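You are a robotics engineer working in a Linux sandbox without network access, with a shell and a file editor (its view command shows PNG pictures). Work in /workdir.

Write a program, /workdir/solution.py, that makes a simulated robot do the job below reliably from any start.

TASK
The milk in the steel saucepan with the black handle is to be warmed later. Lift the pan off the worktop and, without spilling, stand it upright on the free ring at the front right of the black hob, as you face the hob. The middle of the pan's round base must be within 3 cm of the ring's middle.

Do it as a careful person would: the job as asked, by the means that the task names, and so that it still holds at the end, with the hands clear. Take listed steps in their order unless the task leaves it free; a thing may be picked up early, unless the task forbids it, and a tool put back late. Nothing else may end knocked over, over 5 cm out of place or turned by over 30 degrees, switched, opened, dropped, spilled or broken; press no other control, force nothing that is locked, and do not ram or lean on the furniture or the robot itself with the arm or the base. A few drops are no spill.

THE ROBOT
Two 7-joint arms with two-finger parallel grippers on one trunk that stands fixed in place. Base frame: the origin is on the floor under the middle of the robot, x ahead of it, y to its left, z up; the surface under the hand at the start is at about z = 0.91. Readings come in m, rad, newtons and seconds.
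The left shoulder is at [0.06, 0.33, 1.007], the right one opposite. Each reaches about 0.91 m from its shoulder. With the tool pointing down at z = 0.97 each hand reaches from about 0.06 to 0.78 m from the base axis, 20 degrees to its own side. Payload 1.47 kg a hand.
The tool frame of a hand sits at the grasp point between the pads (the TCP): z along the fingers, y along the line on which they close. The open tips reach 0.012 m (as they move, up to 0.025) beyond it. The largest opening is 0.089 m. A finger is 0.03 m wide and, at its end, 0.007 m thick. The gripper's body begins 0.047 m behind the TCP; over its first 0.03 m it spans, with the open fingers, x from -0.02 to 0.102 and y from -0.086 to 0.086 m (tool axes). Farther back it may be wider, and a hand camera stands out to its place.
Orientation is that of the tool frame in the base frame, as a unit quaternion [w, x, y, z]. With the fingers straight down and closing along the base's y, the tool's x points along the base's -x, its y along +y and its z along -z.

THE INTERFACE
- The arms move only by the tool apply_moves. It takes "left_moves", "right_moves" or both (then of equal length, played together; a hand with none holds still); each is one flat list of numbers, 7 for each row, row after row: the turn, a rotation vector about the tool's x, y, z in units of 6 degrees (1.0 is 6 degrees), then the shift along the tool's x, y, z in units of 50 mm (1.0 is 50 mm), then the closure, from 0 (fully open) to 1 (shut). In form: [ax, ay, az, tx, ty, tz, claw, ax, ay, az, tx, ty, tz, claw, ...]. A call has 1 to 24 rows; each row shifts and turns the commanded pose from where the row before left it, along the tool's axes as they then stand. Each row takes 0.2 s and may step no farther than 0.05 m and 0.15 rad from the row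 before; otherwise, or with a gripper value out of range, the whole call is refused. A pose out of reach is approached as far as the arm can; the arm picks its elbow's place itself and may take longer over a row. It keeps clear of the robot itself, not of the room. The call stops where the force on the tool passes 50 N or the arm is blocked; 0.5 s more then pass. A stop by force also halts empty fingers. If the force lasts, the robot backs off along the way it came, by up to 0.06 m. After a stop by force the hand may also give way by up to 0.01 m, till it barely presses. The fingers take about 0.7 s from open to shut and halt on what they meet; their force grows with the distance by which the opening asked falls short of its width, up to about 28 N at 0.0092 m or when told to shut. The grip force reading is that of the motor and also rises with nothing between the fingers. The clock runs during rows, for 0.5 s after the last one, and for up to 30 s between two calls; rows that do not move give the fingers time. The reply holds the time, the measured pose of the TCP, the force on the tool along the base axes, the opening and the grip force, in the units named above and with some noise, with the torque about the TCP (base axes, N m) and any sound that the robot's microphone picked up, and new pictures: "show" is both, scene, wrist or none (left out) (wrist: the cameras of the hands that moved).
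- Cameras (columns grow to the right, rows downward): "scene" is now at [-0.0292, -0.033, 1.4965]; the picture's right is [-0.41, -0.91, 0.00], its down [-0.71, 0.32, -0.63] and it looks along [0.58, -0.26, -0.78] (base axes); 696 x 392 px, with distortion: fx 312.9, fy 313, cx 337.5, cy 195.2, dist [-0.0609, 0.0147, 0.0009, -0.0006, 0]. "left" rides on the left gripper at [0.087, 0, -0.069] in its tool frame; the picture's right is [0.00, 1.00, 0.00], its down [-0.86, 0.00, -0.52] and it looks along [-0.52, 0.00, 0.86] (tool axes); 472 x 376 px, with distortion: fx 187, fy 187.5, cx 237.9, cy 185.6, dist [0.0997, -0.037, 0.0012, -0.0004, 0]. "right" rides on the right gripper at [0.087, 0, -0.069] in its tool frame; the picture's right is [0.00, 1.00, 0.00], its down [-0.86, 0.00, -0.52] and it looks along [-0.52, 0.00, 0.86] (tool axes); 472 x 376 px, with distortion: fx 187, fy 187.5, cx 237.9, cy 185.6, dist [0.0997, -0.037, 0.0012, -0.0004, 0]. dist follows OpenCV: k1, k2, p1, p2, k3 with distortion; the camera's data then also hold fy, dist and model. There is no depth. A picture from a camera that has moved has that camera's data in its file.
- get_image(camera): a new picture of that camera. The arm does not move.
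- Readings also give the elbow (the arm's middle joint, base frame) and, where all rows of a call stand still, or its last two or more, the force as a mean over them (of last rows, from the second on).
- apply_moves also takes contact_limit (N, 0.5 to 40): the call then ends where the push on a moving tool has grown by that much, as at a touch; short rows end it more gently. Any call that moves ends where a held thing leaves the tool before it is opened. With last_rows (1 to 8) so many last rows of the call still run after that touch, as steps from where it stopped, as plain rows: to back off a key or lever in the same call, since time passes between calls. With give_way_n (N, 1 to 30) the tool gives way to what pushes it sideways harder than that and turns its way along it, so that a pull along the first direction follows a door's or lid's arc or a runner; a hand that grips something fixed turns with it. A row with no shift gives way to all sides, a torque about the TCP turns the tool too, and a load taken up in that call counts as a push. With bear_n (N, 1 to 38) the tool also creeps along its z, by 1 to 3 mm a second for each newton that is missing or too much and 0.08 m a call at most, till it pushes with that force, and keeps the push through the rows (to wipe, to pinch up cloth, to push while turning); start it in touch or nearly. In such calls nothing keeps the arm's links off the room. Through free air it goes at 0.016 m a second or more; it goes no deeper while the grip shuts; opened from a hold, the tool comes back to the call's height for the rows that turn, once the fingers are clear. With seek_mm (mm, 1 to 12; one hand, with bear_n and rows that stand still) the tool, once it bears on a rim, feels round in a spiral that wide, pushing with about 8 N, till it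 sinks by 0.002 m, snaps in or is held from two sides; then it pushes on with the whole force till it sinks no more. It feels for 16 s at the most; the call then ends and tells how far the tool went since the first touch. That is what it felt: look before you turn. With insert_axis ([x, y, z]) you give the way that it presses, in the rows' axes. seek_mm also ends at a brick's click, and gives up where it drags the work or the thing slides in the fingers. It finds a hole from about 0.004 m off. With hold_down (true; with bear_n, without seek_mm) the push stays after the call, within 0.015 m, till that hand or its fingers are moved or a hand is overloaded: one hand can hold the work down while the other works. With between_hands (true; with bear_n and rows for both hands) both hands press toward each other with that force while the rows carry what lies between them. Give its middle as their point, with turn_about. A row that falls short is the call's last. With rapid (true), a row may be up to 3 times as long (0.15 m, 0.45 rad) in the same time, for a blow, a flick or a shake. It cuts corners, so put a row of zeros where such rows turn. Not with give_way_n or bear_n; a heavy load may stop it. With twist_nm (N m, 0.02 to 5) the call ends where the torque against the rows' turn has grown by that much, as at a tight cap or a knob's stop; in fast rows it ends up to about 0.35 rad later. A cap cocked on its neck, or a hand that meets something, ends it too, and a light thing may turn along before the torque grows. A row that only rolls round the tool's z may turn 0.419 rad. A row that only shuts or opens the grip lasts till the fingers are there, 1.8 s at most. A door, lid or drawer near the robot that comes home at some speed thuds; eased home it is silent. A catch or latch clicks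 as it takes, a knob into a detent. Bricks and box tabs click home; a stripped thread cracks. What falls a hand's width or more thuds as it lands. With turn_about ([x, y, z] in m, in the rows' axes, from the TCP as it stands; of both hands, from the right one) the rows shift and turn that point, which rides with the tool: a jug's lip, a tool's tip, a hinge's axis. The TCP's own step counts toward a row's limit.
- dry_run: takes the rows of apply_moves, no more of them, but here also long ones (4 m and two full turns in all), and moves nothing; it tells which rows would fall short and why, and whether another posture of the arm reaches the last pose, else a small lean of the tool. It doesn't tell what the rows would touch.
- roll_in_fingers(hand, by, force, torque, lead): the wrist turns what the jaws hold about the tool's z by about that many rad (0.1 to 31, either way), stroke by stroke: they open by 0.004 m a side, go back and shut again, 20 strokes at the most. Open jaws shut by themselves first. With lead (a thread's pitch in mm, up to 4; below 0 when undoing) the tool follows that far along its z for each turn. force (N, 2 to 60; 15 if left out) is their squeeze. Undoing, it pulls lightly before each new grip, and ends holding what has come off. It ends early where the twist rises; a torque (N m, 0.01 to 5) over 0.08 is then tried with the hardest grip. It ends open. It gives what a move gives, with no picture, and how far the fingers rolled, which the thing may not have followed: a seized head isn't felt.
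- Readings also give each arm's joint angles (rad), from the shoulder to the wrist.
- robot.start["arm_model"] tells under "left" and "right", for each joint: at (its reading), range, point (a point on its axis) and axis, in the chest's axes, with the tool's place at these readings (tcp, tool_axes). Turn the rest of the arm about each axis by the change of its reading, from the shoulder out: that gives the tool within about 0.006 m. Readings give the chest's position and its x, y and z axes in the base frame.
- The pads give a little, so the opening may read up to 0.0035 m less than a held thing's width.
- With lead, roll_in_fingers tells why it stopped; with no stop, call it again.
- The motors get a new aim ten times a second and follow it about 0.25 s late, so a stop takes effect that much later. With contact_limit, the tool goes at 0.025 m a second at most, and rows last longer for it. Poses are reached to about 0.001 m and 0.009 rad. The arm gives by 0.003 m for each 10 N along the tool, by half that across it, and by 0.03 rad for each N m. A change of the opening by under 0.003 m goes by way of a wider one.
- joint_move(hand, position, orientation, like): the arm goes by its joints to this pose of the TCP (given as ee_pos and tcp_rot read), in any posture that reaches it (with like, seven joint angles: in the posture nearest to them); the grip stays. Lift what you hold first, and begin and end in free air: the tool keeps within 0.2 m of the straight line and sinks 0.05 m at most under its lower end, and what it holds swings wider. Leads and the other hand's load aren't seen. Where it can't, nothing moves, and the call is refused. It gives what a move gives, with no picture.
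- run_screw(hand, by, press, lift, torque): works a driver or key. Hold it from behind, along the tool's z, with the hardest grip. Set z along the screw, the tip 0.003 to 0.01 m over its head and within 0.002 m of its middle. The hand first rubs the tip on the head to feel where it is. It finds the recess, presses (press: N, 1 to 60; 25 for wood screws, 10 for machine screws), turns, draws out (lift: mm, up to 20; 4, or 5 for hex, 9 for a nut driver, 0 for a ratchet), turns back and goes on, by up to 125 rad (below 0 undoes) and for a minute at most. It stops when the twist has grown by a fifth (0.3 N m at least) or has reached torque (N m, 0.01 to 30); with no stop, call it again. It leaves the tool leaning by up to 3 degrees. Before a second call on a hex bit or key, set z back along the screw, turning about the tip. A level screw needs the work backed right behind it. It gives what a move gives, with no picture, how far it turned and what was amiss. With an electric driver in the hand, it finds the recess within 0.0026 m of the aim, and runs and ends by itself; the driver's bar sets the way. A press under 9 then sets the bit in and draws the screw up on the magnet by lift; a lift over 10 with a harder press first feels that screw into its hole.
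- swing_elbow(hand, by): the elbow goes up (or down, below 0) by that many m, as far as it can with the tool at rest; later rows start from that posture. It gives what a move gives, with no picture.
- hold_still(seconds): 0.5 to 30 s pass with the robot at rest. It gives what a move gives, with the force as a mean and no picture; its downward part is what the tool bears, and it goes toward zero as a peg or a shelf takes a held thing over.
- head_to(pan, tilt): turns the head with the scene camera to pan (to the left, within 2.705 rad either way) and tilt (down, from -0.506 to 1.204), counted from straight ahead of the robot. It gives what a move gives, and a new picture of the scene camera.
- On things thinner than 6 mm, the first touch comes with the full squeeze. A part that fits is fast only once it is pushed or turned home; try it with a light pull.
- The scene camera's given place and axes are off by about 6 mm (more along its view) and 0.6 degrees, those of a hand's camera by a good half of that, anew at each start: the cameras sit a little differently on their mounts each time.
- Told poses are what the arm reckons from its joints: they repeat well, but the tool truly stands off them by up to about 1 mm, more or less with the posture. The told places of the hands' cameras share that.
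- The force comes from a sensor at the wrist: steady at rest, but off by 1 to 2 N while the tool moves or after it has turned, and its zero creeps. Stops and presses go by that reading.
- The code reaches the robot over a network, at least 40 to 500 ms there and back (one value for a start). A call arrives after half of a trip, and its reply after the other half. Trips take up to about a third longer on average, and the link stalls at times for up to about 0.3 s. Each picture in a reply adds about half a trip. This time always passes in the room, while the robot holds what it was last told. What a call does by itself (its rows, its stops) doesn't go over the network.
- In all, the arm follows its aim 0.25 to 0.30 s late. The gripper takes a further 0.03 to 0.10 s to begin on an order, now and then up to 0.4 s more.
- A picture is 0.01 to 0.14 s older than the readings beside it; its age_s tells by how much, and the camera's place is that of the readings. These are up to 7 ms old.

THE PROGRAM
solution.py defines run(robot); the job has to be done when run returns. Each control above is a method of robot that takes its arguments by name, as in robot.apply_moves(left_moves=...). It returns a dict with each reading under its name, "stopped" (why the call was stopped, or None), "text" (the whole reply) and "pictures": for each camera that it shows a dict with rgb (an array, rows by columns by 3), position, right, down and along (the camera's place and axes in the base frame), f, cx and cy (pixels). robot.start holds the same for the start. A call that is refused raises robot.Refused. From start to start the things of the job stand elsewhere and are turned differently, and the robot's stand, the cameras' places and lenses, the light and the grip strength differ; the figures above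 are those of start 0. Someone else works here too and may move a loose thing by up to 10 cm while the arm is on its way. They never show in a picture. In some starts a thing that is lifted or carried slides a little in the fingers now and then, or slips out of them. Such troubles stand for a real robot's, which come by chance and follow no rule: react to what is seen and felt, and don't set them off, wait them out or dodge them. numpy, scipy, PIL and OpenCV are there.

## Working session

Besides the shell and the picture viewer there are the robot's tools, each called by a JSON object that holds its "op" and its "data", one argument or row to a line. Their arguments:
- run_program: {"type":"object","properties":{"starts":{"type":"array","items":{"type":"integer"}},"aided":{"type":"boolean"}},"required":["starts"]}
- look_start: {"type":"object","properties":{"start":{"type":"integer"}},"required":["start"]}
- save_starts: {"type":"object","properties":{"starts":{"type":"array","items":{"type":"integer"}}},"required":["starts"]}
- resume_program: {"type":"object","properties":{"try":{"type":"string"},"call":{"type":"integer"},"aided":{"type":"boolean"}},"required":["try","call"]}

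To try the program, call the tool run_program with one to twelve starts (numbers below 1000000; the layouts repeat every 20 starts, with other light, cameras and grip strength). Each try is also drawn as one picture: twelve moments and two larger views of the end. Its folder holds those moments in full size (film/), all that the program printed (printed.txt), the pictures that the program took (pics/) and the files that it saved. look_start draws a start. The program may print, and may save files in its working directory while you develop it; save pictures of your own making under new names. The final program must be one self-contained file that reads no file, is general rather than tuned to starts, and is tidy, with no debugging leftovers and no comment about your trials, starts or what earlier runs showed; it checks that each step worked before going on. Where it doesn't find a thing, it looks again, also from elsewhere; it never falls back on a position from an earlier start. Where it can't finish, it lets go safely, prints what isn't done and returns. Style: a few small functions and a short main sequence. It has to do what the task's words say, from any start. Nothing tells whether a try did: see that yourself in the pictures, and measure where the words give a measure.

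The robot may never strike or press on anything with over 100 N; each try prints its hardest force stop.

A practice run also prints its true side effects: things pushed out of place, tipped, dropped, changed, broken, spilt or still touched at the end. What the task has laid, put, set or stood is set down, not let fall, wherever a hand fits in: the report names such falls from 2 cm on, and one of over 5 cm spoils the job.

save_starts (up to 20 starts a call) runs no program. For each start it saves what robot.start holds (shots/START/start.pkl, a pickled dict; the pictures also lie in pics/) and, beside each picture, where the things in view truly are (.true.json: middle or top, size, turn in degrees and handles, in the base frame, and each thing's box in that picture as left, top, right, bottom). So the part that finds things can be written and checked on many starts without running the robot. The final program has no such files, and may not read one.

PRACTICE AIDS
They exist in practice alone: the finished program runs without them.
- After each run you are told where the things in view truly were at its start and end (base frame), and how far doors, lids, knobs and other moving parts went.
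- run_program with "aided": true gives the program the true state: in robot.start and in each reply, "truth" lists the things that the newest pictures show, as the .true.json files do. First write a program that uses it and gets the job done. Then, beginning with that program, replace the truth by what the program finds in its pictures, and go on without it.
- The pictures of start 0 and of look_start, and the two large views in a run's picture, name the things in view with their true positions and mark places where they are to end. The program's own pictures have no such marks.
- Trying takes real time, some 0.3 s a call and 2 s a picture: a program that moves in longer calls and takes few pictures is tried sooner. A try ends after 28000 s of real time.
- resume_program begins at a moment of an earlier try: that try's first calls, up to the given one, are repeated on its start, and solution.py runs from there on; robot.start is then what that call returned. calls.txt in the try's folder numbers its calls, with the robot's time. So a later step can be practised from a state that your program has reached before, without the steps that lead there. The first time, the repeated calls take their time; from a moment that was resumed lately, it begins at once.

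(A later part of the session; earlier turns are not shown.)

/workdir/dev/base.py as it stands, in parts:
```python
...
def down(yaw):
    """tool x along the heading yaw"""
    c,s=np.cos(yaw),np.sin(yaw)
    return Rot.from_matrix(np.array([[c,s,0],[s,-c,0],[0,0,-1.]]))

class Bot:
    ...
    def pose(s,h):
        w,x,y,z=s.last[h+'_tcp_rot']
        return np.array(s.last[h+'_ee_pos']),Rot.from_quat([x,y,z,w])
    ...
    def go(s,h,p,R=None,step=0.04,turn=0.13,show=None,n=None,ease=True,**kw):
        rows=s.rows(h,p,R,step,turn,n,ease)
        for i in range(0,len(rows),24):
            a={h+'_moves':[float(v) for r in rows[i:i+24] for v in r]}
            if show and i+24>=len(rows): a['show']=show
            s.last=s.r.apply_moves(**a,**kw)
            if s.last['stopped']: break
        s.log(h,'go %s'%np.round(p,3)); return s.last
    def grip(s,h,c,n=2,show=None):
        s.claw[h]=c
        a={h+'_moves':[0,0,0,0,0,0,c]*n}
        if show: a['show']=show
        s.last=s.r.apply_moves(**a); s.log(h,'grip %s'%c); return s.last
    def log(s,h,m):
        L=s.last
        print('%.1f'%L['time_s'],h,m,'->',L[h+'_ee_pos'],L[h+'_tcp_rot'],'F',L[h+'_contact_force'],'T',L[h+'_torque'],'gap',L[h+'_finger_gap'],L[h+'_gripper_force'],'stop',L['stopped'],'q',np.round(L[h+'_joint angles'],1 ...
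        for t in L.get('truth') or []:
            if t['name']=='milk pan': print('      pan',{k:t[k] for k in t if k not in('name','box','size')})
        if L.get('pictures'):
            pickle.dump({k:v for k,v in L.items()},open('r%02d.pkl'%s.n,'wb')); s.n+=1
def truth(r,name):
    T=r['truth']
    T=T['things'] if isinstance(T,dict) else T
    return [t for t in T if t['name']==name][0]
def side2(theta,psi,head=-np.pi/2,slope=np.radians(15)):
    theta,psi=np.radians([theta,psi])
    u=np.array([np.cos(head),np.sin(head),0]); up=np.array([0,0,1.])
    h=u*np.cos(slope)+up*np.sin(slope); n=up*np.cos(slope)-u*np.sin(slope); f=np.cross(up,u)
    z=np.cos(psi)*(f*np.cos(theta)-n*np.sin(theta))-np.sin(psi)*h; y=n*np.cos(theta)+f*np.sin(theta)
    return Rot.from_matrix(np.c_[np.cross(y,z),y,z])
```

{"op": "resume_program", "data": {
  "try": "runs/004_start0",
  "call": 6,
  "aided": true
}}

```text
start 0: the program ran to its end; ended at 116 s after 41 calls; force stops 0; side effects: none; picture: runs/005_start0/film.png
truly, at the start (base frame, m): milk pan middle [0.537, -0.252, 0.959], turned -90.0 degrees; hob front right ring top [0.577, 0.079, 0.916], turned -90.0 degrees; hob three zone key middle [0.422, 0.136, 0.916], slid to -0.0 (shut 0.0, open 0.002); hob four zone key middle [0.422, 0.096, 0.916], slid to -0.0 (shut 0.0, open 0.002); hob two zone key middle [0.422, 0.176, 0.916], slid to -0.0 (shut 0.0, open 0.002); hob one zone key middle [0.422, 0.216, 0.916], slid to -0.0 (shut 0.0, open 0.002); hob plus key middle [0.422, 0.276, 0.916], slid to -0.0 (shut 0.0, open 0.002); hob minus key middle [0.422, 0.316, 0.916], slid to -0.0 (shut 0.0, open 0.002); teaspoon middle [0.42, -0.4, 0.917], turned -80.0 degrees; hob power key middle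 [0.422, 0.356, 0.916], slid to -0.0 (shut 0.0, open 0.002); oven temperature dial middle [0.315, 0.057, 0.816], turned to 0.0 degrees (shut 0.0, open 260.0); mug middle [0.56, -0.468, 0.957], turned -90.0 degrees; kettle lid middle [0.76, -0.386, 1.125], turned to -0.0 degrees (shut 0.0, open 82.0); kettle switch middle [0.663, -0.438, 0.948], turned to 0.0 degrees (shut 0.0, open 14.0); lid middle [0.82, -0.19, 1.063], turned -90.0 degrees; kettle middle [0.76, -0.414, 1.024], turned -90.0 degrees
truly, at the end (base frame, m): milk pan middle [0.547, -0.248, 0.959], turned -100.0 degrees; hob front right ring top [0.577, 0.079, 0.916], turned -90.0 degrees; teaspoon middle [0.42, -0.4, 0.917], turned -80.0 degrees; mug middle [0.56, -0.468, 0.957], turned -90.0 degrees; kettle switch middle [0.663, -0.438, 0.948], turned to 0.0 degrees (shut 0.0, open 14.0); kettle middle [0.76, -0.414, 1.024], turned -90.0 degrees; kettle base middle [0.76, -0.382, 0.921], turned -90.0 degrees; kettle lid middle [0.76, -0.386, 1.125], turned to -0.0 degrees (shut 0.0, open 82.0); coffee jar middle [0.82, -0.19, 0.991], turned -90.0 degrees; lid middle [0.82, -0.19, 1.063], turned -90.0 degrees; hob power key middle [0.422, 0.356, 0.916], slid to -0.0 (shut 0.0, open 0.002); hob minus key middle [0.422, 0.316, 0.916], slid to -0.0 (shut 0.0, open 0.002); hob plus key middle [0.422, 0.276, 0.916], slid to -0.0 (shut 0.0, open 0.002); kettle base cord middle [0.891, -0.331, 0.946]; oven mode dial middle [0.315, 0.397, 0.816], turned to 0.0 degrees (shut 0.0, open 270.0); kettle base plug middle [0.924, -0.32, 1.06], turned -90.0 degrees
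truly, parts that move: hob three zone key slides from 0 (shut) to 2 (open) mm: -0 at the start, -0 to -0 on the way, -0 at the end; hob four zone key slides from 0 (shut) to 2 (open) mm: -0 at the start, -0 to -0 on the way, -0 at the end; hob two zone key slides from 0 (shut) to 2 (open) mm: -0 at the start, -0 to -0 on the way, -0 at the end; hob one zone key slides from 0 (shut) to 2 (open) mm: -0 at the start, -0 to -0 on the way, -0 at the end; hob plus key slides from 0 (shut) to 2 (open) mm: -0 at the start, -0 to -0 on the way, -0 at the end; hob minus key slides from 0 (shut) to 2 (open) mm: -0 at the start, -0 to -0 on the way, -0 at the end; hob power key slides from 0 (shut) to 2 (open) mm: -0 at the start, -0 to -0 on the way, -0 at the end; oven temperature dial turns from 0 (shut) to 260 (open) degrees: 0 at the start, 0 to 0 on the way, 0 at the end
op None q [ 1.4  0.1 -1.9  2.9 -0.9 -1.1 -1.4]
      pan {'centre': [0.547, -0.247, 0.959], 'yaw': -98.0, 'tilt': 0, 'foot_top_z': [0.91, 1.008], 'handles': [[0.538, -0.332, 0.986]]}
102.0 right go [ 0.541 -0.307  0.979] -> [0.5419, -0.3077, 0.9794] [0.371, 0.422, 0.689, 0.458] F [-0.1, 0.1, 0.1] T [-0.01, 0.02, -0.01] gap 0.0517 0.0 stop None q [ 1.7 -0.3 -1.9  2.8 -0.6 -0.9 -1.8]
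      pan {'centre': [0.547, -0.247, 0.959], 'yaw': -98.0, 'tilt': 0, 'foot_top_z': [0.91, 1.008], 'handles': [[0.538, -0.332, 0.986]]}
103.6 right grip 1 -> [0.5417, -0.3071, 0.9798] [0.374, 0.424, 0.686, 0.459] F [0.6, 1.1, 0.2] T [-0.04, -0.3, 0.01] gap 0.0205 27.2 stop None q [ 1.7 -0.3 -1.9  2.8 -0.6 -0.9 -1.8]
      pan {'centre': [0.546, -0.247, 0.96], 'yaw': -98.0, 'tilt': 0, 'foot_top_z': [0.91, 1.009], 'handles': [[0.538, -0.332, 0.987]]}
106.5 right go [ 0.541 -0.307  1.009] -> [0.5422, -0.3069, 1.0078] [0.37, 0.424, 0.69, 0.456] F [0.0, -0.1, -6.5] T [-0.75, 0.12, 0.01] gap 0.0205 28.2 stop None q [ 1.4 -0.  -1.7  2.7 -0.8 -0.9 -1.4]
      pan {'centre': [0.548, -0.248, 0.985], 'yaw': -100.0, 'tilt': 3, 'foot_top_z': [0.929, 1.042], 'handles': [[0.538, -0.332, 1.015]]}
109.3 right hold -> [0.5419, -0.3083, 1.0075] [0.369, 0.425, 0.689, 0.456] F [-0.1, 0.0, -6.1] T [-0.75, 0.15, 0.0] gap 0.0205 28.6 stop None q [ 1.4 -0.  -1.7  2.7 -0.8 -0.9 -1.4]
      pan {'centre': [0.548, -0.249, 0.986], 'yaw': -100.0, 'tilt': 3, 'foot_top_z': [0.929, 1.042], 'handles': [[0.538, -0.333, 1.015]]}
112.1 right go [ 0.541 -0.307  0.979] -> [0.5415, -0.3068, 0.982] [0.372, 0.425, 0.682, 0.464] F [-0.2, -0.4, -2.1] T [-0.25, -0.21, -0.03] gap 0.0205 28.2 stop None q [ 1.6 -0.3 -1.9  2.8 -0.6 -0.9 -1.8]
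      pan {'centre': [0.548, -0.247, 0.961], 'yaw': -100.0, 'tilt': 2, 'foot_top_z': [0.909, 1.014], 'handles': [[0.537, -0.332, 0.989]]}
114.5 right grip 0.42 -> [0.5416, -0.3068, 0.982] [0.372, 0.426, 0.682, 0.464] F [-0.2, -0.1, -0.1] T [0.0, -0.02, 0.01] gap 0.0519 0.0 stop None q [ 1.6 -0.3 -1.9  2.8 -0.6 -0.9 -1.8]
      pan {'centre': [0.547, -0.248, 0.959], 'yaw': -100.0, 'tilt': 0, 'foot_top_z': [0.91, 1.008], 'handles': [[0.537, -0.332, 0.986]]}
116.1 right go [ 0.497 -0.323  0.994] -> [0.4968, -0.3228, 0.9938] [0.374, 0.422, 0.692, 0.451] F [0.0, 0.1, -0.2] T [0.01, -0.03, -0.02] gap 0.0519 0.1 stop None q [ 1.3  0.2 -1.8  2.8 -0.9 -1.2 -1.3]
      pan {'centre': [0.547, -0.248, 0.959], 'yaw': -100.0, 'tilt': 0, 'foot_top_z': [0.91, 1.008], 'handles': [[0.537, -0.332, 0.986]]}
```

```bash
cd /workdir; d=$(ls -d runs/* | tail -1); cat > dev/short.py <<'E'
import sys,re
prev=None
for l in open(sys.argv[1]):
    l=l.rstrip()
    if l.startswith('      pan'):
        if l==prev: continue
        prev=l; l=re.sub(r"['{}]",'',l)
    l=re.sub(r'\] \[[-0-9., ]*\] F','] F',l).replace(' right','').replace('stop None ','')
    print(l[:190])
E
python3 dev/short.py $d/printed.txt
```

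```text
24.6 grip 0.42 -> [0.4922, -0.3211, 1.0001] F [0.0, 0.0, -0.3] T [0.02, -0.04, 0.0] gap 0.0519 0.2 q [ 0.9 -0.7 -1.3  2.9 -0.9 -0.3 -1.7]
      pan centre: [0.537, -0.252, 0.959], yaw: -90.0, tilt: 0, foot_top_z: [0.91, 1.008], handles: [[0.541, -0.337, 0.986]]
===== 15 30 0.12 0
25.8 go [ 0.499 -0.318  0.992] -> [0.4995, -0.3182, 0.9924] F [0.2, 0.0, 0.0] T [0.0, 0.02, 0.01] gap 0.0519 0.0 q [ 1.  -0.6 -1.5  2.8 -0.9 -0.5 -1.8]
28.4 go [ 0.541 -0.297  0.975] -> [0.5407, -0.2971, 0.9754] F [-0.2, 0.1, 0.1] T [-0.02, 0.01, -0.02] gap 0.0519 0.0 q [ 1.4 -0.5 -1.7  2.8 -0.7 -0.6 -1.9]
30.1 grip 1 -> [0.5408, -0.2968, 0.9755] F [0.1, 1.4, 0.0] T [0.05, -0.22, 0.05] gap 0.02 27.6 q [ 1.4 -0.5 -1.7  2.8 -0.7 -0.7 -1.9]
      pan centre: [0.538, -0.252, 0.96], yaw: -90.0, tilt: 0, foot_top_z: [0.91, 1.009], handles: [[0.541, -0.337, 0.987]]
32.7 go [ 0.541 -0.297  1.005] -> [0.5418, -0.2972, 1.005] F [0.0, 0.2, -6.6] T [-0.64, 0.02, 0.0] gap 0.0196 28.1 q [ 1.2 -0.5 -1.5  2.7 -0.8 -0.5 -1.8]
      pan centre: [0.54, -0.252, 0.989], yaw: -93.0, tilt: 5, foot_top_z: [0.931, 1.047], handles: [[0.541, -0.337, 1.017]]
35.5 hold -> [0.5415, -0.2972, 1.0052] F [-0.1, 0.0, -6.3] T [-0.65, 0.02, -0.01] gap 0.0191 28.4 q [ 1.2 -0.5 -1.5  2.7 -0.8 -0.5 -1.8]
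38.6 go [ 0.541 -0.297  0.975] -> [0.5408, -0.2971, 0.9771] F [-0.1, -0.6, -0.8] T [-0.11, -0.3, -0.02] gap 0.0191 28.0 q [ 1.5 -0.6 -1.7  2.8 -0.7 -0.7 -1.9]
      pan centre: [0.539, -0.252, 0.962], yaw: -93.0, tilt: 4, foot_top_z: [0.907, 1.018], handles: [[0.54, -0.338, 0.988]]
41.1 grip 0.42 -> [0.5406, -0.2976, 0.9764] F [-0.1, 0.0, 0.0] T [0.01, 0.01, 0.01] gap 0.0517 0.1 q [ 1.5 -0.6 -1.8  2.8 -0.7 -0.7 -1.9]
      pan centre: [0.539, -0.252, 0.959], yaw: -92.0, tilt: 0, foot_top_z: [0.91, 1.008], handles: [[0.539, -0.338, 0.986]]
42.6 go [ 0.499 -0.318  0.992] -> [0.4998, -0.3169, 0.9927] F [-0.3, 0.0, -0.2] T [0.02, -0.03, -0.02] gap 0.0517 0.1 q [ 1.  -0.6 -1.4  2.8 -0.9 -0.5 -1.8]
===== 10 30 0.12 0
43.8 go [ 0.497 -0.319  0.989] -> [0.4969, -0.3193, 0.9885] F [0.2, 0.0, 0.1] T [-0.01, 0.04, 0.01] gap 0.0517 0.0 q [ 1.2 -0.6 -1.6  2.9 -0.9 -0.7 -1.9]
46.5 go [ 0.54  -0.298  0.975] -> [0.5404, -0.2975, 0.9756] F [0.3, 0.0, 0.0] T [0.0, 0.01, 0.0] gap 0.0517 0.0 q [ 1.6 -0.6 -1.8  2.8 -0.6 -0.8 -2. ]
48.2 grip 1 -> [0.5401, -0.2974, 0.9752] F [-0.1, 0.2, 0.2] T [0.07, -0.02, 0.07] gap 0.0191 28.2 q [ 1.6 -0.6 -1.8  2.8 -0.6 -0.8 -2. ]
      pan centre: [0.539, -0.252, 0.959], yaw: -92.0, tilt: 0, foot_top_z: [0.91, 1.009], handles: [[0.539, -0.338, 0.986]]
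50.9 go [ 0.54  -0.298  1.005] -> [0.5409, -0.2987, 1.005] F [0.1, 0.0, -6.5] T [-0.68, 0.02, -0.01] gap 0.0196 28.0 q [ 1.4 -0.5 -1.6  2.8 -0.7 -0.7 -1.9]
      pan centre: [0.543, -0.249, 0.987], yaw: -94.0, tilt: 1, foot_top_z: [0.934, 1.039], handles: [[0.54, -0.334, 1.015]]
53.7 hold -> [0.5406, -0.2987, 1.0049] F [0.0, -0.1, -6.4] T [-0.67, 0.04, 0.0] gap 0.0196 27.9 q [ 1.4 -0.5 -1.6  2.8 -0.7 -0.7 -1.9]
      pan centre: [0.542, -0.249, 0.987], yaw: -94.0, tilt: 1, foot_top_z: [0.935, 1.038], handles: [[0.54, -0.334, 1.015]]
57.2 go [ 0.54  -0.298  0.975] -> [0.5401, -0.2968, 0.9776] F [0.2, 0.6, -1.6] T [-0.35, 0.04, -0.01] gap 0.0196 27.5 stop stopped in row 12 (right hand): the force on the tool changed by as
      pan centre: [0.546, -0.246, 0.959], yaw: -97.0, tilt: 0, foot_top_z: [0.91, 1.008], handles: [[0.54, -0.331, 0.986]]
60.0 grip 0.42 -> [0.5402, -0.2971, 0.9774] F [-0.1, 0.0, 0.0] T [0.0, 0.0, -0.02] gap 0.0519 0.1 q [ 1.5 -0.6 -1.8  2.8 -0.7 -0.8 -2. ]
      pan centre: [0.546, -0.246, 0.959], yaw: -96.0, tilt: 0, foot_top_z: [0.91, 1.008], handles: [[0.54, -0.331, 0.986]]
61.4 go [ 0.497 -0.319  0.989] -> [0.4968, -0.3184, 0.9894] F [0.0, 0.0, -0.3] T [0.02, -0.02, 0.01] gap 0.0519 0.0 q [ 1.2 -0.5 -1.6  2.9 -0.9 -0.7 -1.9]
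===== 12 35 0.112 0.005
62.9 go [ 0.498 -0.307  0.99 ] -> [0.498, -0.307, 0.9905] F [0.3, 0.2, 0.4] T [-0.03, 0.06, -0.01] gap 0.0519 0.0 q [ 1.1 -0.5 -1.5  2.9 -0.9 -0.7 -1.8]
65.5 go [ 0.541 -0.285  0.975] -> [0.541, -0.2854, 0.9742] F [0.0, -0.3, -0.1] T [0.0, -0.01, 0.03] gap 0.0519 0.1 q [ 1.6 -0.5 -1.8  2.8 -0.6 -0.7 -2. ]
67.2 grip 1 -> [0.5406, -0.285, 0.9742] F [-0.2, 0.5, 1.1] T [0.08, -0.14, -0.01] gap 0.0196 28.1 q [ 1.6 -0.5 -1.8  2.8 -0.6 -0.8 -2. ]
69.9 go [ 0.541 -0.285  1.005] -> [0.5412, -0.2859, 1.0041] F [0.0, -0.2, -6.6] T [-0.6, 0.07, 0.02] gap 0.0196 27.7 q [ 1.3 -0.5 -1.6  2.8 -0.7 -0.6 -1.8]
      pan centre: [0.547, -0.247, 0.989], yaw: -97.0, tilt: 1, foot_top_z: [0.939, 1.04], handles: [[0.54, -0.332, 1.016]]
72.7 hold -> [0.5411, -0.2858, 1.004] F [0.1, 0.0, -6.4] T [-0.62, 0.09, 0.0] gap 0.0196 28.1 q [ 1.3 -0.5 -1.6  2.8 -0.7 -0.6 -1.8]
75.8 go [ 0.541 -0.285  0.975] -> [0.541, -0.2857, 0.9752] F [-0.1, 0.0, -6.4] T [-0.6, 0.1, 0.0] gap 0.0196 27.4 q [ 1.6 -0.5 -1.8  2.8 -0.6 -0.8 -1.9]
      pan centre: [0.547, -0.247, 0.96], yaw: -97.0, tilt: 0, foot_top_z: [0.91, 1.01], handles: [[0.54, -0.331, 0.987]]
77.7 grip 0.42 -> [0.5409, -0.2854, 0.9755] F [0.0, -0.1, 0.0] T [0.0, 0.01, 0.02] gap 0.0513 0.0 q [ 1.6 -0.5 -1.8  2.8 -0.6 -0.8 -1.9]
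      pan centre: [0.547, -0.247, 0.959], yaw: -97.0, tilt: 0, foot_top_z: [0.91, 1.008], handles: [[0.54, -0.332, 0.986]]
79.2 go [ 0.498 -0.307  0.99 ] -> [0.4977, -0.3064, 0.9904] F [-0.1, 0.0, -0.1] T [0.0, -0.02, -0.03] gap 0.0513 0.0 q [ 1.1 -0.5 -1.5  2.9 -0.9 -0.7 -1.8]
===== 12 25 0.11 0.0
80.8 go [ 0.5   -0.295  0.987] -> [0.4999, -0.2946, 0.9872] F [0.1, -0.3, -0.2] T [0.02, -0.01, 0.05] gap 0.0513 0.1 q [ 1.1 -0.2 -1.3  3.  -0.4 -1.  -1.8]
83.4 go [ 0.546 -0.282  0.972] -> [0.5468, -0.2823, 0.9723] F [0.0, 0.1, 0.2] T [-0.02, 0.03, -0.03] gap 0.0513 0.1 q [ 1.9 -0.4 -1.9  2.8 -0.2 -1.  -2. ]
85.1 grip 1 -> [0.5462, -0.2822, 0.9719] F [-0.6, 0.2, -0.2] T [-0.19, -0.11, 0.03] gap 0.0191 27.4 q [ 1.9 -0.4 -1.9  2.8 -0.2 -1.  -2. ]
88.0 go [ 0.546 -0.282  1.002] -> [0.5471, -0.2828, 1.0025] F [-0.1, 0.0, -6.3] T [-0.59, 0.08, -0.02] gap 0.0191 27.5 q [ 1.5 -0.1 -1.6  2.8 -0.4 -0.9 -1.7]
      pan centre: [0.548, -0.247, 0.99], yaw: -99.0, tilt: 1, foot_top_z: [0.938, 1.041], handles: [[0.54, -0.332, 1.017]]
90.8 hold -> [0.547, -0.2828, 1.0024] F [-0.1, 0.0, -6.4] T [-0.57, 0.07, -0.01] gap 0.0191 28.2 q [ 1.5 -0.1 -1.6  2.8 -0.4 -0.9 -1.7]
      pan centre: [0.548, -0.247, 0.989], yaw: -99.0, tilt: 1, foot_top_z: [0.938, 1.041], handles: [[0.54, -0.332, 1.017]]
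93.9 go [ 0.546 -0.282  0.972] -> [0.5451, -0.2821, 0.9731] F [-0.3, 0.0, -5.3] T [-0.52, 0.06, -0.01] gap 0.0191 27.6 q [ 1.9 -0.3 -1.9  2.8 -0.2 -1.  -2. ]
      pan centre: [0.546, -0.247, 0.961], yaw: -99.0, tilt: 2, foot_top_z: [0.909, 1.012], handles: [[0.538, -0.332, 0.987]]
95.8 grip 0.42 -> [0.5457, -0.2824, 0.973] F [0.0, 0.3, 0.1] T [-0.02, 0.01, -0.04] gap 0.0517 0.1 q [ 1.9 -0.3 -1.9  2.8 -0.2 -1.  -2. ]
      pan centre: [0.547, -0.247, 0.959], yaw: -98.0, tilt: 0, foot_top_z: [0.91, 1.008], handles: [[0.538, -0.332, 0.986]]
97.3 go [ 0.5   -0.295  0.987] -> [0.5, -0.2942, 0.9872] F [0.0, 0.3, 0.1] T [-0.03, 0.02, -0.05] gap 0.0517 0.1 q [ 1.5  0.2 -1.8  2.9 -0.6 -1.1 -1.4]
===== 12 30 0.135 0.0
99.3 go [ 0.497 -0.323  0.994] -> [0.4964, -0.3233, 0.9943] F [-0.1, 0.0, 0.0] T [0.0, 0.01, 0.0] gap 0.0517 0.1 q [ 1.4  0.1 -1.9  2.9 -0.9 -1.1 -1.4]
102.0 go [ 0.541 -0.307  0.979] -> [0.5419, -0.3077, 0.9794] F [-0.1, 0.1, 0.1] T [-0.01, 0.02, -0.01] gap 0.0517 0.0 q [ 1.7 -0.3 -1.9  2.8 -0.6 -0.9 -1.8]
103.6 grip 1 -> [0.5417, -0.3071, 0.9798] F [0.6, 1.1, 0.2] T [-0.04, -0.3, 0.01] gap 0.0205 27.2 q [ 1.7 -0.3 -1.9  2.8 -0.6 -0.9 -1.8]
      pan centre: [0.546, -0.247, 0.96], yaw: -98.0, tilt: 0, foot_top_z: [0.91, 1.009], handles: [[0.538, -0.332, 0.987]]
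106.5 go [ 0.541 -0.307  1.009] -> [0.5422, -0.3069, 1.0078] F [0.0, -0.1, -6.5] T [-0.75, 0.12, 0.01] gap 0.0205 28.2 q [ 1.4 -0.  -1.7  2.7 -0.8 -0.9 -1.4]
      pan centre: [0.548, -0.248, 0.985], yaw: -100.0, tilt: 3, foot_top_z: [0.929, 1.042], handles: [[0.538, -0.332, 1.015]]
109.3 hold -> [0.5419, -0.3083, 1.0075] F [-0.1, 0.0, -6.1] T [-0.75, 0.15, 0.0] gap 0.0205 28.6 q [ 1.4 -0.  -1.7  2.7 -0.8 -0.9 -1.4]
      pan centre: [0.548, -0.249, 0.986], yaw: -100.0, tilt: 3, foot_top_z: [0.929, 1.042], handles: [[0.538, -0.333, 1.015]]
112.1 go [ 0.541 -0.307  0.979] -> [0.5415, -0.3068, 0.982] F [-0.2, -0.4, -2.1] T [-0.25, -0.21, -0.03] gap 0.0205 28.2 q [ 1.6 -0.3 -1.9  2.8 -0.6 -0.9 -1.8]
      pan centre: [0.548, -0.247, 0.961], yaw: -100.0, tilt: 2, foot_top_z: [0.909, 1.014], handles: [[0.537, -0.332, 0.989]]
114.5 grip 0.42 -> [0.5416, -0.3068, 0.982] F [-0.2, -0.1, -0.1] T [0.0, -0.02, 0.01] gap 0.0519 0.0 q [ 1.6 -0.3 -1.9  2.8 -0.6 -0.9 -1.8]
      pan centre: [0.547, -0.248, 0.959], yaw: -100.0, tilt: 0, foot_top_z: [0.91, 1.008], handles: [[0.537, -0.332, 0.986]]
116.1 go [ 0.497 -0.323  0.994] -> [0.4968, -0.3228, 0.9938] F [0.0, 0.1, -0.2] T [0.01, -0.03, -0.02] gap 0.0519 0.1 q [ 1.3  0.2 -1.8  2.8 -0.9 -1.2 -1.3]
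```

```bash
cd /workdir; cat > dev/a1.py <<'E'
def panpose(b):
    pan=truth(b.last,'milk pan'); H=np.array(pan['handles'][0]); hd=np.radians(pan['yaw'])
    return H-0.16*np.array([np.cos(hd),np.sin(hd),0.27]),hd,H
def run(robot):
    b=Bot(robot)
    p,R=b.pose('right')
    b.go('right',[p[0],p[1],1.28])
    b.last=robot.joint_move(hand='right',position=[0.42,-0.22,1.28],orientation=[0,0,1,0],like=[1.5,-0.5,-0.8,1.5,-0.4,1.9,-2.4]); b.log('right','jm')
    b.go('left',[0.28,0.48,1.22])
    b.last=robot.head_to(pan=-0.1,tilt=0.8); b.log('right','head')
    ring=np.array(truth(b.last,'hob front right ring')['top'])
    for k in range(3):
        C,hd,H=panpose(b)
        b.go('right',[C[0],C[1]-0.05,1.2],down(np.pi),show='both')
        C,hd,H=panpose(b)
        R=side2(12,30,hd); z=R.as_matrix()[:,2]
        g=H+(0.112-0.16)*np.array([np.cos(hd),np.sin(hd),0.27])
        b.claw['right']=0.42
        pre=g-0.055*z
        b.go('right',pre+[0.02,0,0.14],R,show='both')
        if np.linalg.norm(panpose(b)[0]-C)>0.005: print('MOVED'); b.claw['right']=0; continue
        b.go('right',pre+[0,0,0.04],R,step=0.02)
        b.go('right',pre,R,contact_limit=6,show='both')
        if np.linalg.norm(panpose(b)[0]-C)>0.005: print('MOVED'); b.go('right',pre+[0.0,0,0.14],R); b.claw['right']=0; continue
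        b.go('right',g,R,contact_limit=4,show='both')
        if np.linalg.norm(panpose(b)[0]-C)>0.005: print('MOVED'); b.go('right',pre,R); b.go('right',pre+[0.0,0,0.14],R); b.claw['right']=0; continue
        break
    b.grip('right',1,3)
    b.go('right',g+[0,0,0.03],R,step=0.006,show='both')
    C1,_,_=panpose(b); p,_=b.pose('right'); d=ring-C1; d[2]=0
    b.go('right',p+d/2,R,step=0.015,show='both')
    b.go('right',p+d,R,step=0.015,show='both')
    C1,_,_=panpose(b); p,_=b.pose('right'); d=ring-C1; d[2]=0
    b.go('right',p+d,R,step=0.01)
    p=p+d; p[2]=g[2]+0.002
    b.go('right',p,R,step=0.003,contact_limit=3,show='both')
    b.grip('right',0.42,4)
    p,_=b.pose('right')
    b.go('right',p-0.06*z,R,step=0.02)
    b.go('right',p-0.06*z+[0,-0.05,0.18],R,show='both')
    print('ERR',panpose(b)[0][:2]-ring[:2])
E
cat dev/base.py dev/a1.py > solution.py
```

```text
(no output)
```

{"op": "run_program", "data": {
  "starts": [1,7,18],
  "aided": true
}}

```text
start 1: the program ran to its end; ended at 45 s after 18 calls; force stops 0; side effects: none; picture: runs/006_start1/film.png
truly, at the start (base frame, m): milk pan middle [0.486, -0.189, 0.959], turned -90.0 degrees; hob front right ring top [0.527, 0.129, 0.916], turned -90.0 degrees; hob four zone key middle [0.372, 0.147, 0.916], slid to -0.0 (shut 0.0, open 0.002); hob three zone key middle [0.372, 0.187, 0.916], slid to -0.0 (shut 0.0, open 0.002); hob two zone key middle [0.372, 0.227, 0.916], slid to -0.0 (shut 0.0, open 0.002); hob one zone key middle [0.372, 0.267, 0.916], slid to -0.0 (shut 0.0, open 0.002); teaspoon middle [0.37, -0.35, 0.917], turned -80.0 degrees; hob plus key middle [0.372, 0.327, 0.916], slid to -0.0 (shut 0.0, open 0.002); mug middle [0.51, -0.418, 0.957],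 turned -90.0 degrees; hob minus key middle [0.372, 0.367, 0.916], slid to -0.0 (shut 0.0, open 0.002); oven temperature dial middle [0.265, 0.107, 0.816], turned to 0.0 degrees (shut 0.0, open 260.0); hob power key middle [0.372, 0.407, 0.916], slid to -0.0 (shut 0.0, open 0.002); kettle switch middle [0.613, -0.388, 0.948], turned to 0.0 degrees (shut 0.0, open 14.0); kettle lid middle [0.71, -0.336, 1.125], turned to -0.0 degrees (shut 0.0, open 82.0); kettle middle [0.71, -0.364, 1.024], turned -90.0 degrees; lid middle [0.77, -0.14, 1.063], turned -90.0 degrees
truly, at the end (base frame, m): milk pan middle [0.519, 0.055, 0.965], turned -91.0 degrees; hob front right ring top [0.527, 0.129, 0.916], turned -90.0 degrees; lid middle [0.77, -0.14, 1.063], turned -90.0 degrees; hob power key middle [0.372, 0.407, 0.916], slid to -0.0 (shut 0.0, open 0.002); hob minus key middle [0.372, 0.367, 0.916], slid to -0.0 (shut 0.0, open 0.002); hob four zone key middle [0.372, 0.147, 0.916], slid to -0.0 (shut 0.0, open 0.002); hob plus key middle [0.372, 0.327, 0.916], slid to -0.0 (shut 0.0, open 0.002); coffee jar middle [0.77, -0.14, 0.991], turned -90.0 degrees; kettle lid middle [0.71, -0.336, 1.125], turned to -0.0 degrees (shut 0.0, open 82.0); hob three zone key middle [0.372, 0.187, 0.916], slid to -0.0 (shut 0.0, open 0.002); hob one zone key middle [0.372, 0.267, 0.916], slid to -0.0 (shut 0.0, open 0.002); hob two zone key middle [0.372, 0.227, 0.916], slid to -0.0 (shut 0.0, open 0.002); oven mode dial middle [0.265, 0.447, 0.816], turned to 0.0 degrees (shut 0.0, open 270.0); mug middle [0.51, -0.418, 0.957], turned -90.0 degrees; kettle middle [0.71, -0.364, 1.024], turned -90.0 degrees; kettle switch middle [0.613, -0.388, 0.948], turned to 0.0 degrees (shut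 0.0, open 14.0)
truly, parts that move: hob four zone key slides from 0 (shut) to 2 (open) mm: -0 at the start, -0 to -0 on the way, -0 at the end; hob three zone key slides from 0 (shut) to 2 (open) mm: -0 at the start, -0 to -0 on the way, -0 at the end; hob two zone key slides from 0 (shut) to 2 (open) mm: -0 at the start, -0 to -0 on the way, -0 at the end; hob one zone key slides from 0 (shut) to 2 (open) mm: -0 at the start, -0 to -0 on the way, -0 at the end; hob plus key slides from 0 (shut) to 2 (open) mm: -0 at the start, -0 to -0 on the way, -0 at the end; hob minus key slides from 0 (shut) to 2 (open) mm: -0 at the start, -0 to -0 on the way, -0 at the end; oven temperature dial turns from 0 (shut) to 260 (open) degrees: 0 at the start, 0 to 0 on the way, 0 at the end; hob power key slides from 0 (shut) to 2 (open) mm: -0 at the start, -0 to -0 on the way, -0 at the end
506 -0.105  1.003] -> [0.5052, -0.1041, 1.0034] [0.339, 0.376, 0.715, 0.483] F [-0.3, 0.3, -6.2] T [-0.62, 0.01, -0.06] gap 0.0187 25.4 stop None q [ 1.1 -0.  -0.6  2.8 -0.  -0.9 -1.7]
      pan {'centre': [0.502, -0.066, 0.991], 'yaw': -92.0, 'tilt': 3, 'foot_top_z': [0.937, 1.044], 'handles': [[0.503, -0.152, 1.017]]}
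34.2 right go [0.523 0.017 1.003] -> [0.5222, 0.0161, 1.0025] [0.336, 0.373, 0.717, 0.483] F [-0.3, 0.2, -6.0] T [-0.63, 0.02, -0.02] gap 0.0187 25.4 stop None q [ 1.2  0.2 -0.4  2.5  0.4 -0.8 -1.8]
      pan {'centre': [0.519, 0.054, 0.99], 'yaw': -92.0, 'tilt': 3, 'foot_top_z': [0.936, 1.043], 'handles': [[0.521, -0.032, 1.016]]}
35.2 right go [0.523 0.017 1.002] -> [0.523, 0.0174, 1.003] [0.343, 0.373, 0.714, 0.483] F [-0.2, 0.1, -6.3] T [-0.62, 0.0, -0.02] gap 0.0187 26.2 stop None q [ 1.2  0.2 -0.4  2.5  0.4 -0.8 -1.8]
      pan {'centre': [0.52, 0.055, 0.99], 'yaw': -92.0, 'tilt': 2, 'foot_top_z': [0.938, 1.043], 'handles': [[0.521, -0.03, 1.017]]}
38.5 right go [0.523 0.017 0.975] -> [0.5221, 0.0171, 0.9797] [0.341, 0.375, 0.713, 0.485] F [0.9, 0.3, -3.4] T [-0.35, -0.09, 0.06] gap 0.0187 25.5 stop stopped in row 13 (right hand): the force on the tool changed by as much as was asked; the commanded pose now lies on the row's line, as far along as the tool got q [ 1.2  0.3 -0.4  2.5  0.3 -0.9 -1.7]
      pan {'centre': [0.519, 0.055, 0.967], 'yaw': -93.0, 'tilt': 2, 'foot_top_z': [0.913, 1.021], 'handles': [[0.52, -0.031, 0.993]]}
41.3 right grip 0.42 -> [0.5226, 0.0171, 0.9785] [0.339, 0.376, 0.716, 0.481] F [0.4, 0.3, 0.4] T [-0.05, 0.09, -0.02] gap 0.0516 0.0 stop None q [ 1.2  0.3 -0.4  2.5  0.3 -0.9 -1.7]
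      pan {'centre': [0.519, 0.055, 0.965], 'yaw': -91.0, 'tilt': 0, 'foot_top_z': [0.916, 1.014], 'handles': [[0.52, -0.031, 0.992]]}
43.0 right go [ 0.472 -0.009  0.997] -> [0.471, -0.0089, 0.997] [0.341, 0.374, 0.715, 0.483] F [0.3, 0.1, 0.2] T [-0.01, 0.05, 0.0] gap 0.0516 0.0 stop None q [ 1.3  0.1 -0.4  2.7  0.5 -0.9 -1.8]
      pan {'centre': [0.519, 0.055, 0.965], 'yaw': -91.0, 'tilt': 0, 'foot_top_z': [0.916, 1.014], 'handles': [[0.52, -0.031, 0.992]]}
45.1 right go [ 0.472 -0.059  1.177] -> [0.4727, -0.0596, 1.1768] [0.339, 0.373, 0.716, 0.483] F [-0.1, 0.2, -0.1] T [-0.01, 0.01, -0.04] gap 0.0511 0.0 stop None q [ 1.1 -0.4 -0.1  2.4  1.4 -0.5 -3. ]
      pan {'centre': [0.519, 0.055, 0.965], 'yaw': -91.0, 'tilt': 0, 'foot_top_z': [0.916, 1.014], 'handles': [[0.52, -0.031, 0.992]]}
ERR [-4.20761497e-03 -2.43687750e-05]

start 7: the program ran to its end; ended at 55 s after 18 calls; force stops 0; side effects: none; picture: runs/006_start7/film.png
truly, at the start (base frame, m): milk pan middle [0.588, -0.116, 0.959], turned -90.0 degrees; hob front right ring top [0.627, 0.179, 0.916], turned -90.0 degrees; microwave door middle [0.586, -0.694, 0.991], turned to 0.0 degrees (shut 0.0, open 100.0); hob four zone key middle [0.472, 0.196, 0.916], slid to -0.0 (shut 0.0, open 0.002); hob three zone key middle [0.472, 0.236, 0.916], slid to -0.0 (shut 0.0, open 0.002); hob two zone key middle [0.472, 0.276, 0.916], slid to -0.0 (shut 0.0, open 0.002); microwave power dial middle [0.558, -0.924, 1.044], turned to 180.0 degrees (shut 0.0, open 180.0); hob one zone key middle [0.472, 0.316, 0.916], slid to -0.0 (shut 0.0, open 0.002); hob plus key middle [0.472, 0.376, 0.916], slid to -0.0 (shut 0.0, open 0.002); microwave timer dial middle [0.558, -0.924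, 0.947], turned to 0.0 degrees (shut 0.0, open 300.0); oven temperature dial middle [0.365, 0.157, 0.816], turned to 0.0 degrees (shut 0.0, open 260.0); hob minus key middle [0.472, 0.416, 0.916], slid to -0.0 (shut 0.0, open 0.002); mug middle [0.61, -0.368, 0.957], turned -90.0 degrees; microwave turntable middle [0.751, -0.703, 0.898], turned to 0.0 degrees (shut 0.0, open 90.0); teaspoon middle [0.47, -0.3, 0.917], turned -80.0 degrees; hob power key middle [0.472, 0.456, 0.916], slid to -0.0 (shut 0.0, open 0.002)
truly, at the end (base frame, m): milk pan middle [0.614, 0.105, 0.965], turned -95.0 degrees; hob front right ring top [0.627, 0.179, 0.916], turned -90.0 degrees; lid middle [0.87, -0.09, 1.063], turned -90.0 degrees; hob four zone key middle [0.472, 0.196, 0.916], slid to -0.0 (shut 0.0, open 0.002); hob power key middle [0.472, 0.456, 0.916], slid to -0.0 (shut 0.0, open 0.002); hob minus key middle [0.472, 0.416, 0.916], slid to -0.0 (shut 0.0, open 0.002); hob three zone key middle [0.472, 0.236, 0.916], slid to -0.0 (shut 0.0, open 0.002); hob plus key middle [0.472, 0.376, 0.916], slid to -0.0 (shut 0.0, open 0.002); coffee jar middle [0.87, -0.09, 0.991], turned -90.0 degrees; kettle lid middle [0.81, -0.286, 1.125], turned to -0.0 degrees (shut 0.0, open 82.0); hob one zone key middle [0.472, 0.316, 0.916], slid to -0.0 (shut 0.0, open 0.002); hob two zone key middle [0.472, 0.276, 0.916], slid to -0.0 (shut 0.0, open 0.002); oven mode dial middle [0.365, 0.497, 0.816], turned to 0.0 degrees (shut 0.0, open 270.0); teaspoon middle [0.47, -0.3, 0.917], turned -80.0 degrees; mug middle [0.61, -0.368, 0.957], turned -90.0 degrees; kettle switch middle [0.713, -0.338, 0.948], turned to 0.0 degrees (shut 0.0, open 14.0)
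truly, parts that move: microwave door turns from 0 (shut) to 100 (open) degrees: 0 at the start, 0 to 0 on the way, 0 at the end; hob four zone key slides from 0 (shut) to 2 (open) mm: -0 at the start, -0 to -0 on the way, -0 at the end; hob three zone key slides from 0 (shut) to 2 (open) mm: -0 at the start, -0 to -0 on the way, -0 at the end; hob two zone key slides from 0 (shut) to 2 (open) mm: -0 at the start, -0 to -0 on the way, -0 at the end; microwave power dial turns from 0 (shut) to 180 (open) degrees: 180 at the start, 180 to 180 on the way, 180 at the end; hob one zone key slides from 0 (shut) to 2 (open) mm: -0 at the start, -0 to -0 on the way, -0 at the end; hob plus key slides from 0 (shut) to 2 (open) mm: -0 at the start, -0 to -0 on the way, -0 at the end; microwave timer dial turns from 0 (shut) to 300 (open) degrees: 0 at the start, 0 to 0 on the way, 0 at the end
ight go [ 0.607 -0.043  1.003] -> [0.6067, -0.043, 1.0036] [0.336, 0.375, 0.715, 0.485] F [0.3, 0.1, -6.2] T [-0.61, 0.04, 0.02] gap 0.0192 27.9 stop None q [ 1.3  0.5 -1.   2.4 -0.3 -0.8 -1.1]
      pan {'centre': [0.604, -0.006, 0.99], 'yaw': -91.0, 'tilt': 2, 'foot_top_z': [0.938, 1.042], 'handles': [[0.606, -0.092, 1.017]]}
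42.3 right go [0.623 0.067 1.003] -> [0.6233, 0.0669, 1.0027] [0.34, 0.377, 0.714, 0.482] F [-0.2, 0.3, -6.1] T [-0.64, 0.08, -0.05] gap 0.0192 27.9 stop None q [ 1.4  0.7 -1.   2.1 -0.1 -0.6 -1.1]
      pan {'centre': [0.624, 0.106, 0.988], 'yaw': -96.0, 'tilt': 2, 'foot_top_z': [0.935, 1.041], 'handles': [[0.62, 0.021, 1.016]]}
43.9 right go [0.614 0.066 1.003] -> [0.6134, 0.0655, 1.0029] [0.342, 0.371, 0.715, 0.484] F [0.5, -0.1, -6.1] T [-0.61, 0.11, 0.04] gap 0.0192 27.8 stop None q [ 1.5  0.7 -1.   2.1 -0.1 -0.6 -1.1]
      pan {'centre': [0.614, 0.105, 0.988], 'yaw': -96.0, 'tilt': 2, 'foot_top_z': [0.935, 1.041], 'handles': [[0.61, 0.02, 1.016]]}
47.4 right go [0.614 0.066 0.975] -> [0.6127, 0.0662, 0.9809] [0.337, 0.374, 0.712, 0.488] F [0.0, -0.1, -4.0] T [-0.35, -0.14, -0.03] gap 0.0189 27.4 stop stopped in row 13 (right hand): the force on the tool changed by as much as was asked; the commanded pose now lies on the row's line, as far along as the tool got q [ 1.4  0.7 -0.9  2.1 -0.1 -0.7 -1.1]
      pan {'centre': [0.614, 0.106, 0.967], 'yaw': -96.0, 'tilt': 2, 'foot_top_z': [0.915, 1.019], 'handles': [[0.609, 0.02, 0.993]]}
50.6 right grip 0.42 -> [0.613, 0.0663, 0.9806] [0.338, 0.375, 0.717, 0.481] F [-0.4, 0.6, -0.1] T [-0.03, -0.03, -0.1] gap 0.0515 0.0 stop None q [ 1.4  0.7 -0.9  2.1 -0.1 -0.7 -1.1]
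      pan {'centre': [0.614, 0.105, 0.965], 'yaw': -95.0, 'tilt': 0, 'foot_top_z': [0.916, 1.014], 'handles': [[0.609, 0.02, 0.992]]}
52.5 right go [0.562 0.04  0.999] -> [0.5621, 0.0397, 0.9985] [0.336, 0.376, 0.714, 0.486] F [-0.3, 0.6, 0.2] T [-0.04, 0.01, -0.09] gap 0.0515 0.1 stop None q [ 1.6  0.6 -1.1  2.4 -0.  -0.7 -1.2]
      pan {'centre': [0.614, 0.105, 0.965], 'yaw': -95.0, 'tilt': 0, 'foot_top_z': [0.916, 1.014], 'handles': [[0.609, 0.02, 0.992]]}
54.9 right go [ 0.562 -0.01   1.179] -> [0.5611, -0.0086, 1.1789] [0.341, 0.375, 0.715, 0.483] F [-0.4, 0.6, -0.5] T [0.01, -0.08, -0.11] gap 0.0515 0.0 stop None q [ 2.8  0.2 -2.3  2.3 -0.1 -0.3 -1.4]
      pan {'centre': [0.614, 0.105, 0.965], 'yaw': -95.0, 'tilt': 0, 'foot_top_z': [0.916, 1.014], 'handles': [[0.609, 0.02, 0.992]]}
ERR [-0.00405508  0.00039115]

start 18: the program ran to its end; ended at 49 s after 18 calls; force stops 0; side effects: none; picture: runs/006_start18/film.png
truly, at the start (base frame, m): milk pan middle [0.633, -0.227, 0.959], turned -90.0 degrees; hob front right ring top [0.627, 0.079, 0.916], turned -90.0 degrees; hob three zone key middle [0.472, 0.136, 0.916], slid to -0.0 (shut 0.0, open 0.002); hob two zone key middle [0.472, 0.176, 0.916], slid to -0.0 (shut 0.0, open 0.002); hob four zone key middle [0.472, 0.096, 0.916], slid to -0.0 (shut 0.0, open 0.002); hob one zone key middle [0.472, 0.216, 0.916], slid to -0.0 (shut 0.0, open 0.002); hob plus key middle [0.472, 0.276, 0.916], slid to -0.0 (shut 0.0, open 0.002); hob minus key middle [0.472, 0.316, 0.916], slid to -0.0 (shut 0.0, open 0.002); hob power key middle [0.472, 0.356, 0.916], slid to -0.0 (shut 0.0, open 0.002); oven temperature dial middle [0.365, 0.057, 0.816], turned to 0.0 degrees (shut 0.0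, open 260.0); teaspoon middle [0.47, -0.4, 0.917], turned -80.0 degrees
truly, at the end (base frame, m): milk pan middle [0.618, 0.006, 0.965], turned -92.0 degrees; hob front right ring top [0.627, 0.079, 0.916], turned -90.0 degrees; lid middle [0.87, -0.19, 1.063], turned -90.0 degrees; hob four zone key middle [0.472, 0.096, 0.916], slid to -0.0 (shut 0.0, open 0.002); coffee jar middle [0.87, -0.19, 0.991], turned -90.0 degrees; hob three zone key middle [0.472, 0.136, 0.916], slid to -0.0 (shut 0.0, open 0.002); kettle lid middle [0.81, -0.386, 1.125], turned to -0.0 degrees (shut 0.0, open 82.0); hob power key middle [0.472, 0.356, 0.916], slid to -0.0 (shut 0.0, open 0.002); hob minus key middle [0.472, 0.316, 0.916], slid to -0.0 (shut 0.0, open 0.002); hob two zone key middle [0.472, 0.176, 0.916], slid to -0.0 (shut 0.0, open 0.002); hob plus key middle [0.472, 0.276, 0.916], slid to -0.0 (shut 0.0, open 0.002); mug middle [0.61, -0.468, 0.957], turned -90.0 degrees; teaspoon middle [0.47, -0.4, 0.917], turned -80.0 degrees; oven mode dial middle [0.365, 0.397, 0.816], turned to 0.0 degrees (shut 0.0, open 270.0); hob one zone key middle [0.472, 0.216, 0.916], slid to -0.0 (shut 0.0, open 0.002); kettle middle [0.81, -0.414, 1.024], turned -90.0 degrees
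truly, parts that move: hob three zone key slides from 0 (shut) to 2 (open) mm: -0 at the start, -0 to -0 on the way, -0 at the end; hob two zone key slides from 0 (shut) to 2 (open) mm: -0 at the start, -0 to -0 on the way, -0 at the end; hob four zone key slides from 0 (shut) to 2 (open) mm: -0 at the start, -0 to -0 on the way, -0 at the end; hob one zone key slides from 0 (shut) to 2 (open) mm: -0 at the start, -0 to -0 on the way, -0 at the end; hob plus key slides from 0 (shut) to 2 (open) mm: -0 at the start, -0 to -0 on the way, -0 at the end; hob minus key slides from 0 (shut) to 2 (open) mm: -0 at the start, -0 to -0 on the way, -0 at the end; hob power key slides from 0 (shut) to 2 (open) mm: -0 at the start, -0 to -0 on the way, -0 at the end; oven temperature dial turns from 0 (shut) to 260 (open) degrees: 0 at the start, 0 to 0 on the way, 0 at the end
48  1.003] -> [0.6298, -0.1491, 1.0029] [0.338, 0.376, 0.713, 0.485] F [-0.1, 0.1, -6.3] T [-0.6, 0.02, -0.02] gap 0.0191 27.6 stop None q [ 2.2 -0.7 -1.8  2.4  0.2 -0.8 -2.5]
      pan {'centre': [0.628, -0.112, 0.991], 'yaw': -93.0, 'tilt': 2, 'foot_top_z': [0.938, 1.043], 'handles': [[0.628, -0.197, 1.017]]}
36.8 right go [ 0.622 -0.032  1.003] -> [0.6218, -0.0323, 1.0028] [0.341, 0.374, 0.715, 0.482] F [-0.1, -0.1, -6.5] T [-0.59, 0.0, -0.01] gap 0.0191 28.1 stop None q [ 2.7 -0.7 -1.9  2.3  0.5 -0.9 -2.6]
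      pan {'centre': [0.62, 0.005, 0.99], 'yaw': -93.0, 'tilt': 2, 'foot_top_z': [0.937, 1.043], 'handles': [[0.62, -0.081, 1.017]]}
38.0 right go [ 0.62  -0.032  1.003] -> [0.6207, -0.0324, 1.0031] [0.341, 0.374, 0.716, 0.482] F [-0.1, -0.1, -6.5] T [-0.58, -0.01, 0.0] gap 0.0191 28.1 stop None q [ 2.7 -0.7 -1.9  2.3  0.5 -0.9 -2.6]
      pan {'centre': [0.619, 0.005, 0.99], 'yaw': -93.0, 'tilt': 2, 'foot_top_z': [0.938, 1.043], 'handles': [[0.619, -0.081, 1.018]]}
41.6 right go [ 0.62  -0.032  0.975] -> [0.6202, -0.0311, 0.9794] [0.34, 0.374, 0.714, 0.485] F [0.1, 0.2, -4.8] T [-0.43, -0.06, 0.02] gap 0.0191 27.8 stop stopped in row 14 (right hand): the force on the tool changed by as much as was asked; the commanded pose now lies on the row's line, as far along as the tool got q [ 2.7 -0.8 -2.   2.3  0.4 -0.9 -2.6]
      pan {'centre': [0.618, 0.006, 0.967], 'yaw': -93.0, 'tilt': 2, 'foot_top_z': [0.914, 1.019], 'handles': [[0.619, -0.079, 0.993]]}
44.0 right grip 0.42 -> [0.6204, -0.0313, 0.9791] [0.339, 0.374, 0.716, 0.481] F [-0.1, 0.1, 0.1] T [-0.02, 0.02, -0.02] gap 0.0515 0.1 stop None q [ 2.7 -0.8 -2.   2.3  0.4 -0.9 -2.6]
      pan {'centre': [0.618, 0.006, 0.965], 'yaw': -92.0, 'tilt': 0, 'foot_top_z': [0.916, 1.014], 'handles': [[0.619, -0.079, 0.992]]}
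45.8 right go [ 0.57  -0.057  0.997] -> [0.5689, -0.0578, 0.9979] [0.337, 0.376, 0.714, 0.485] F [0.1, 0.0, 0.1] T [-0.01, 0.03, 0.0] gap 0.0515 0.1 stop None q [ 2.5 -0.6 -1.8  2.5  0.4 -1.  -2.5]
      pan {'centre': [0.618, 0.006, 0.965], 'yaw': -92.0, 'tilt': 0, 'foot_top_z': [0.916, 1.014], 'handles': [[0.619, -0.079, 0.992]]}
48.2 right go [ 0.57  -0.107  1.177] -> [0.5695, -0.107, 1.1769] [0.342, 0.372, 0.714, 0.483] F [0.1, 0.0, -0.3] T [0.0, -0.02, 0.0] gap 0.0515 0.1 stop None q [ 1.3 -0.3 -0.6  2.3  1.  -0.3 -2.8]
      pan {'centre': [0.618, 0.006, 0.965], 'yaw': -92.0, 'tilt': 0, 'foot_top_z': [0.916, 1.014], 'handles': [[0.619, -0.079, 0.992]]}
ERR [-0.00241608  0.00190253]
```

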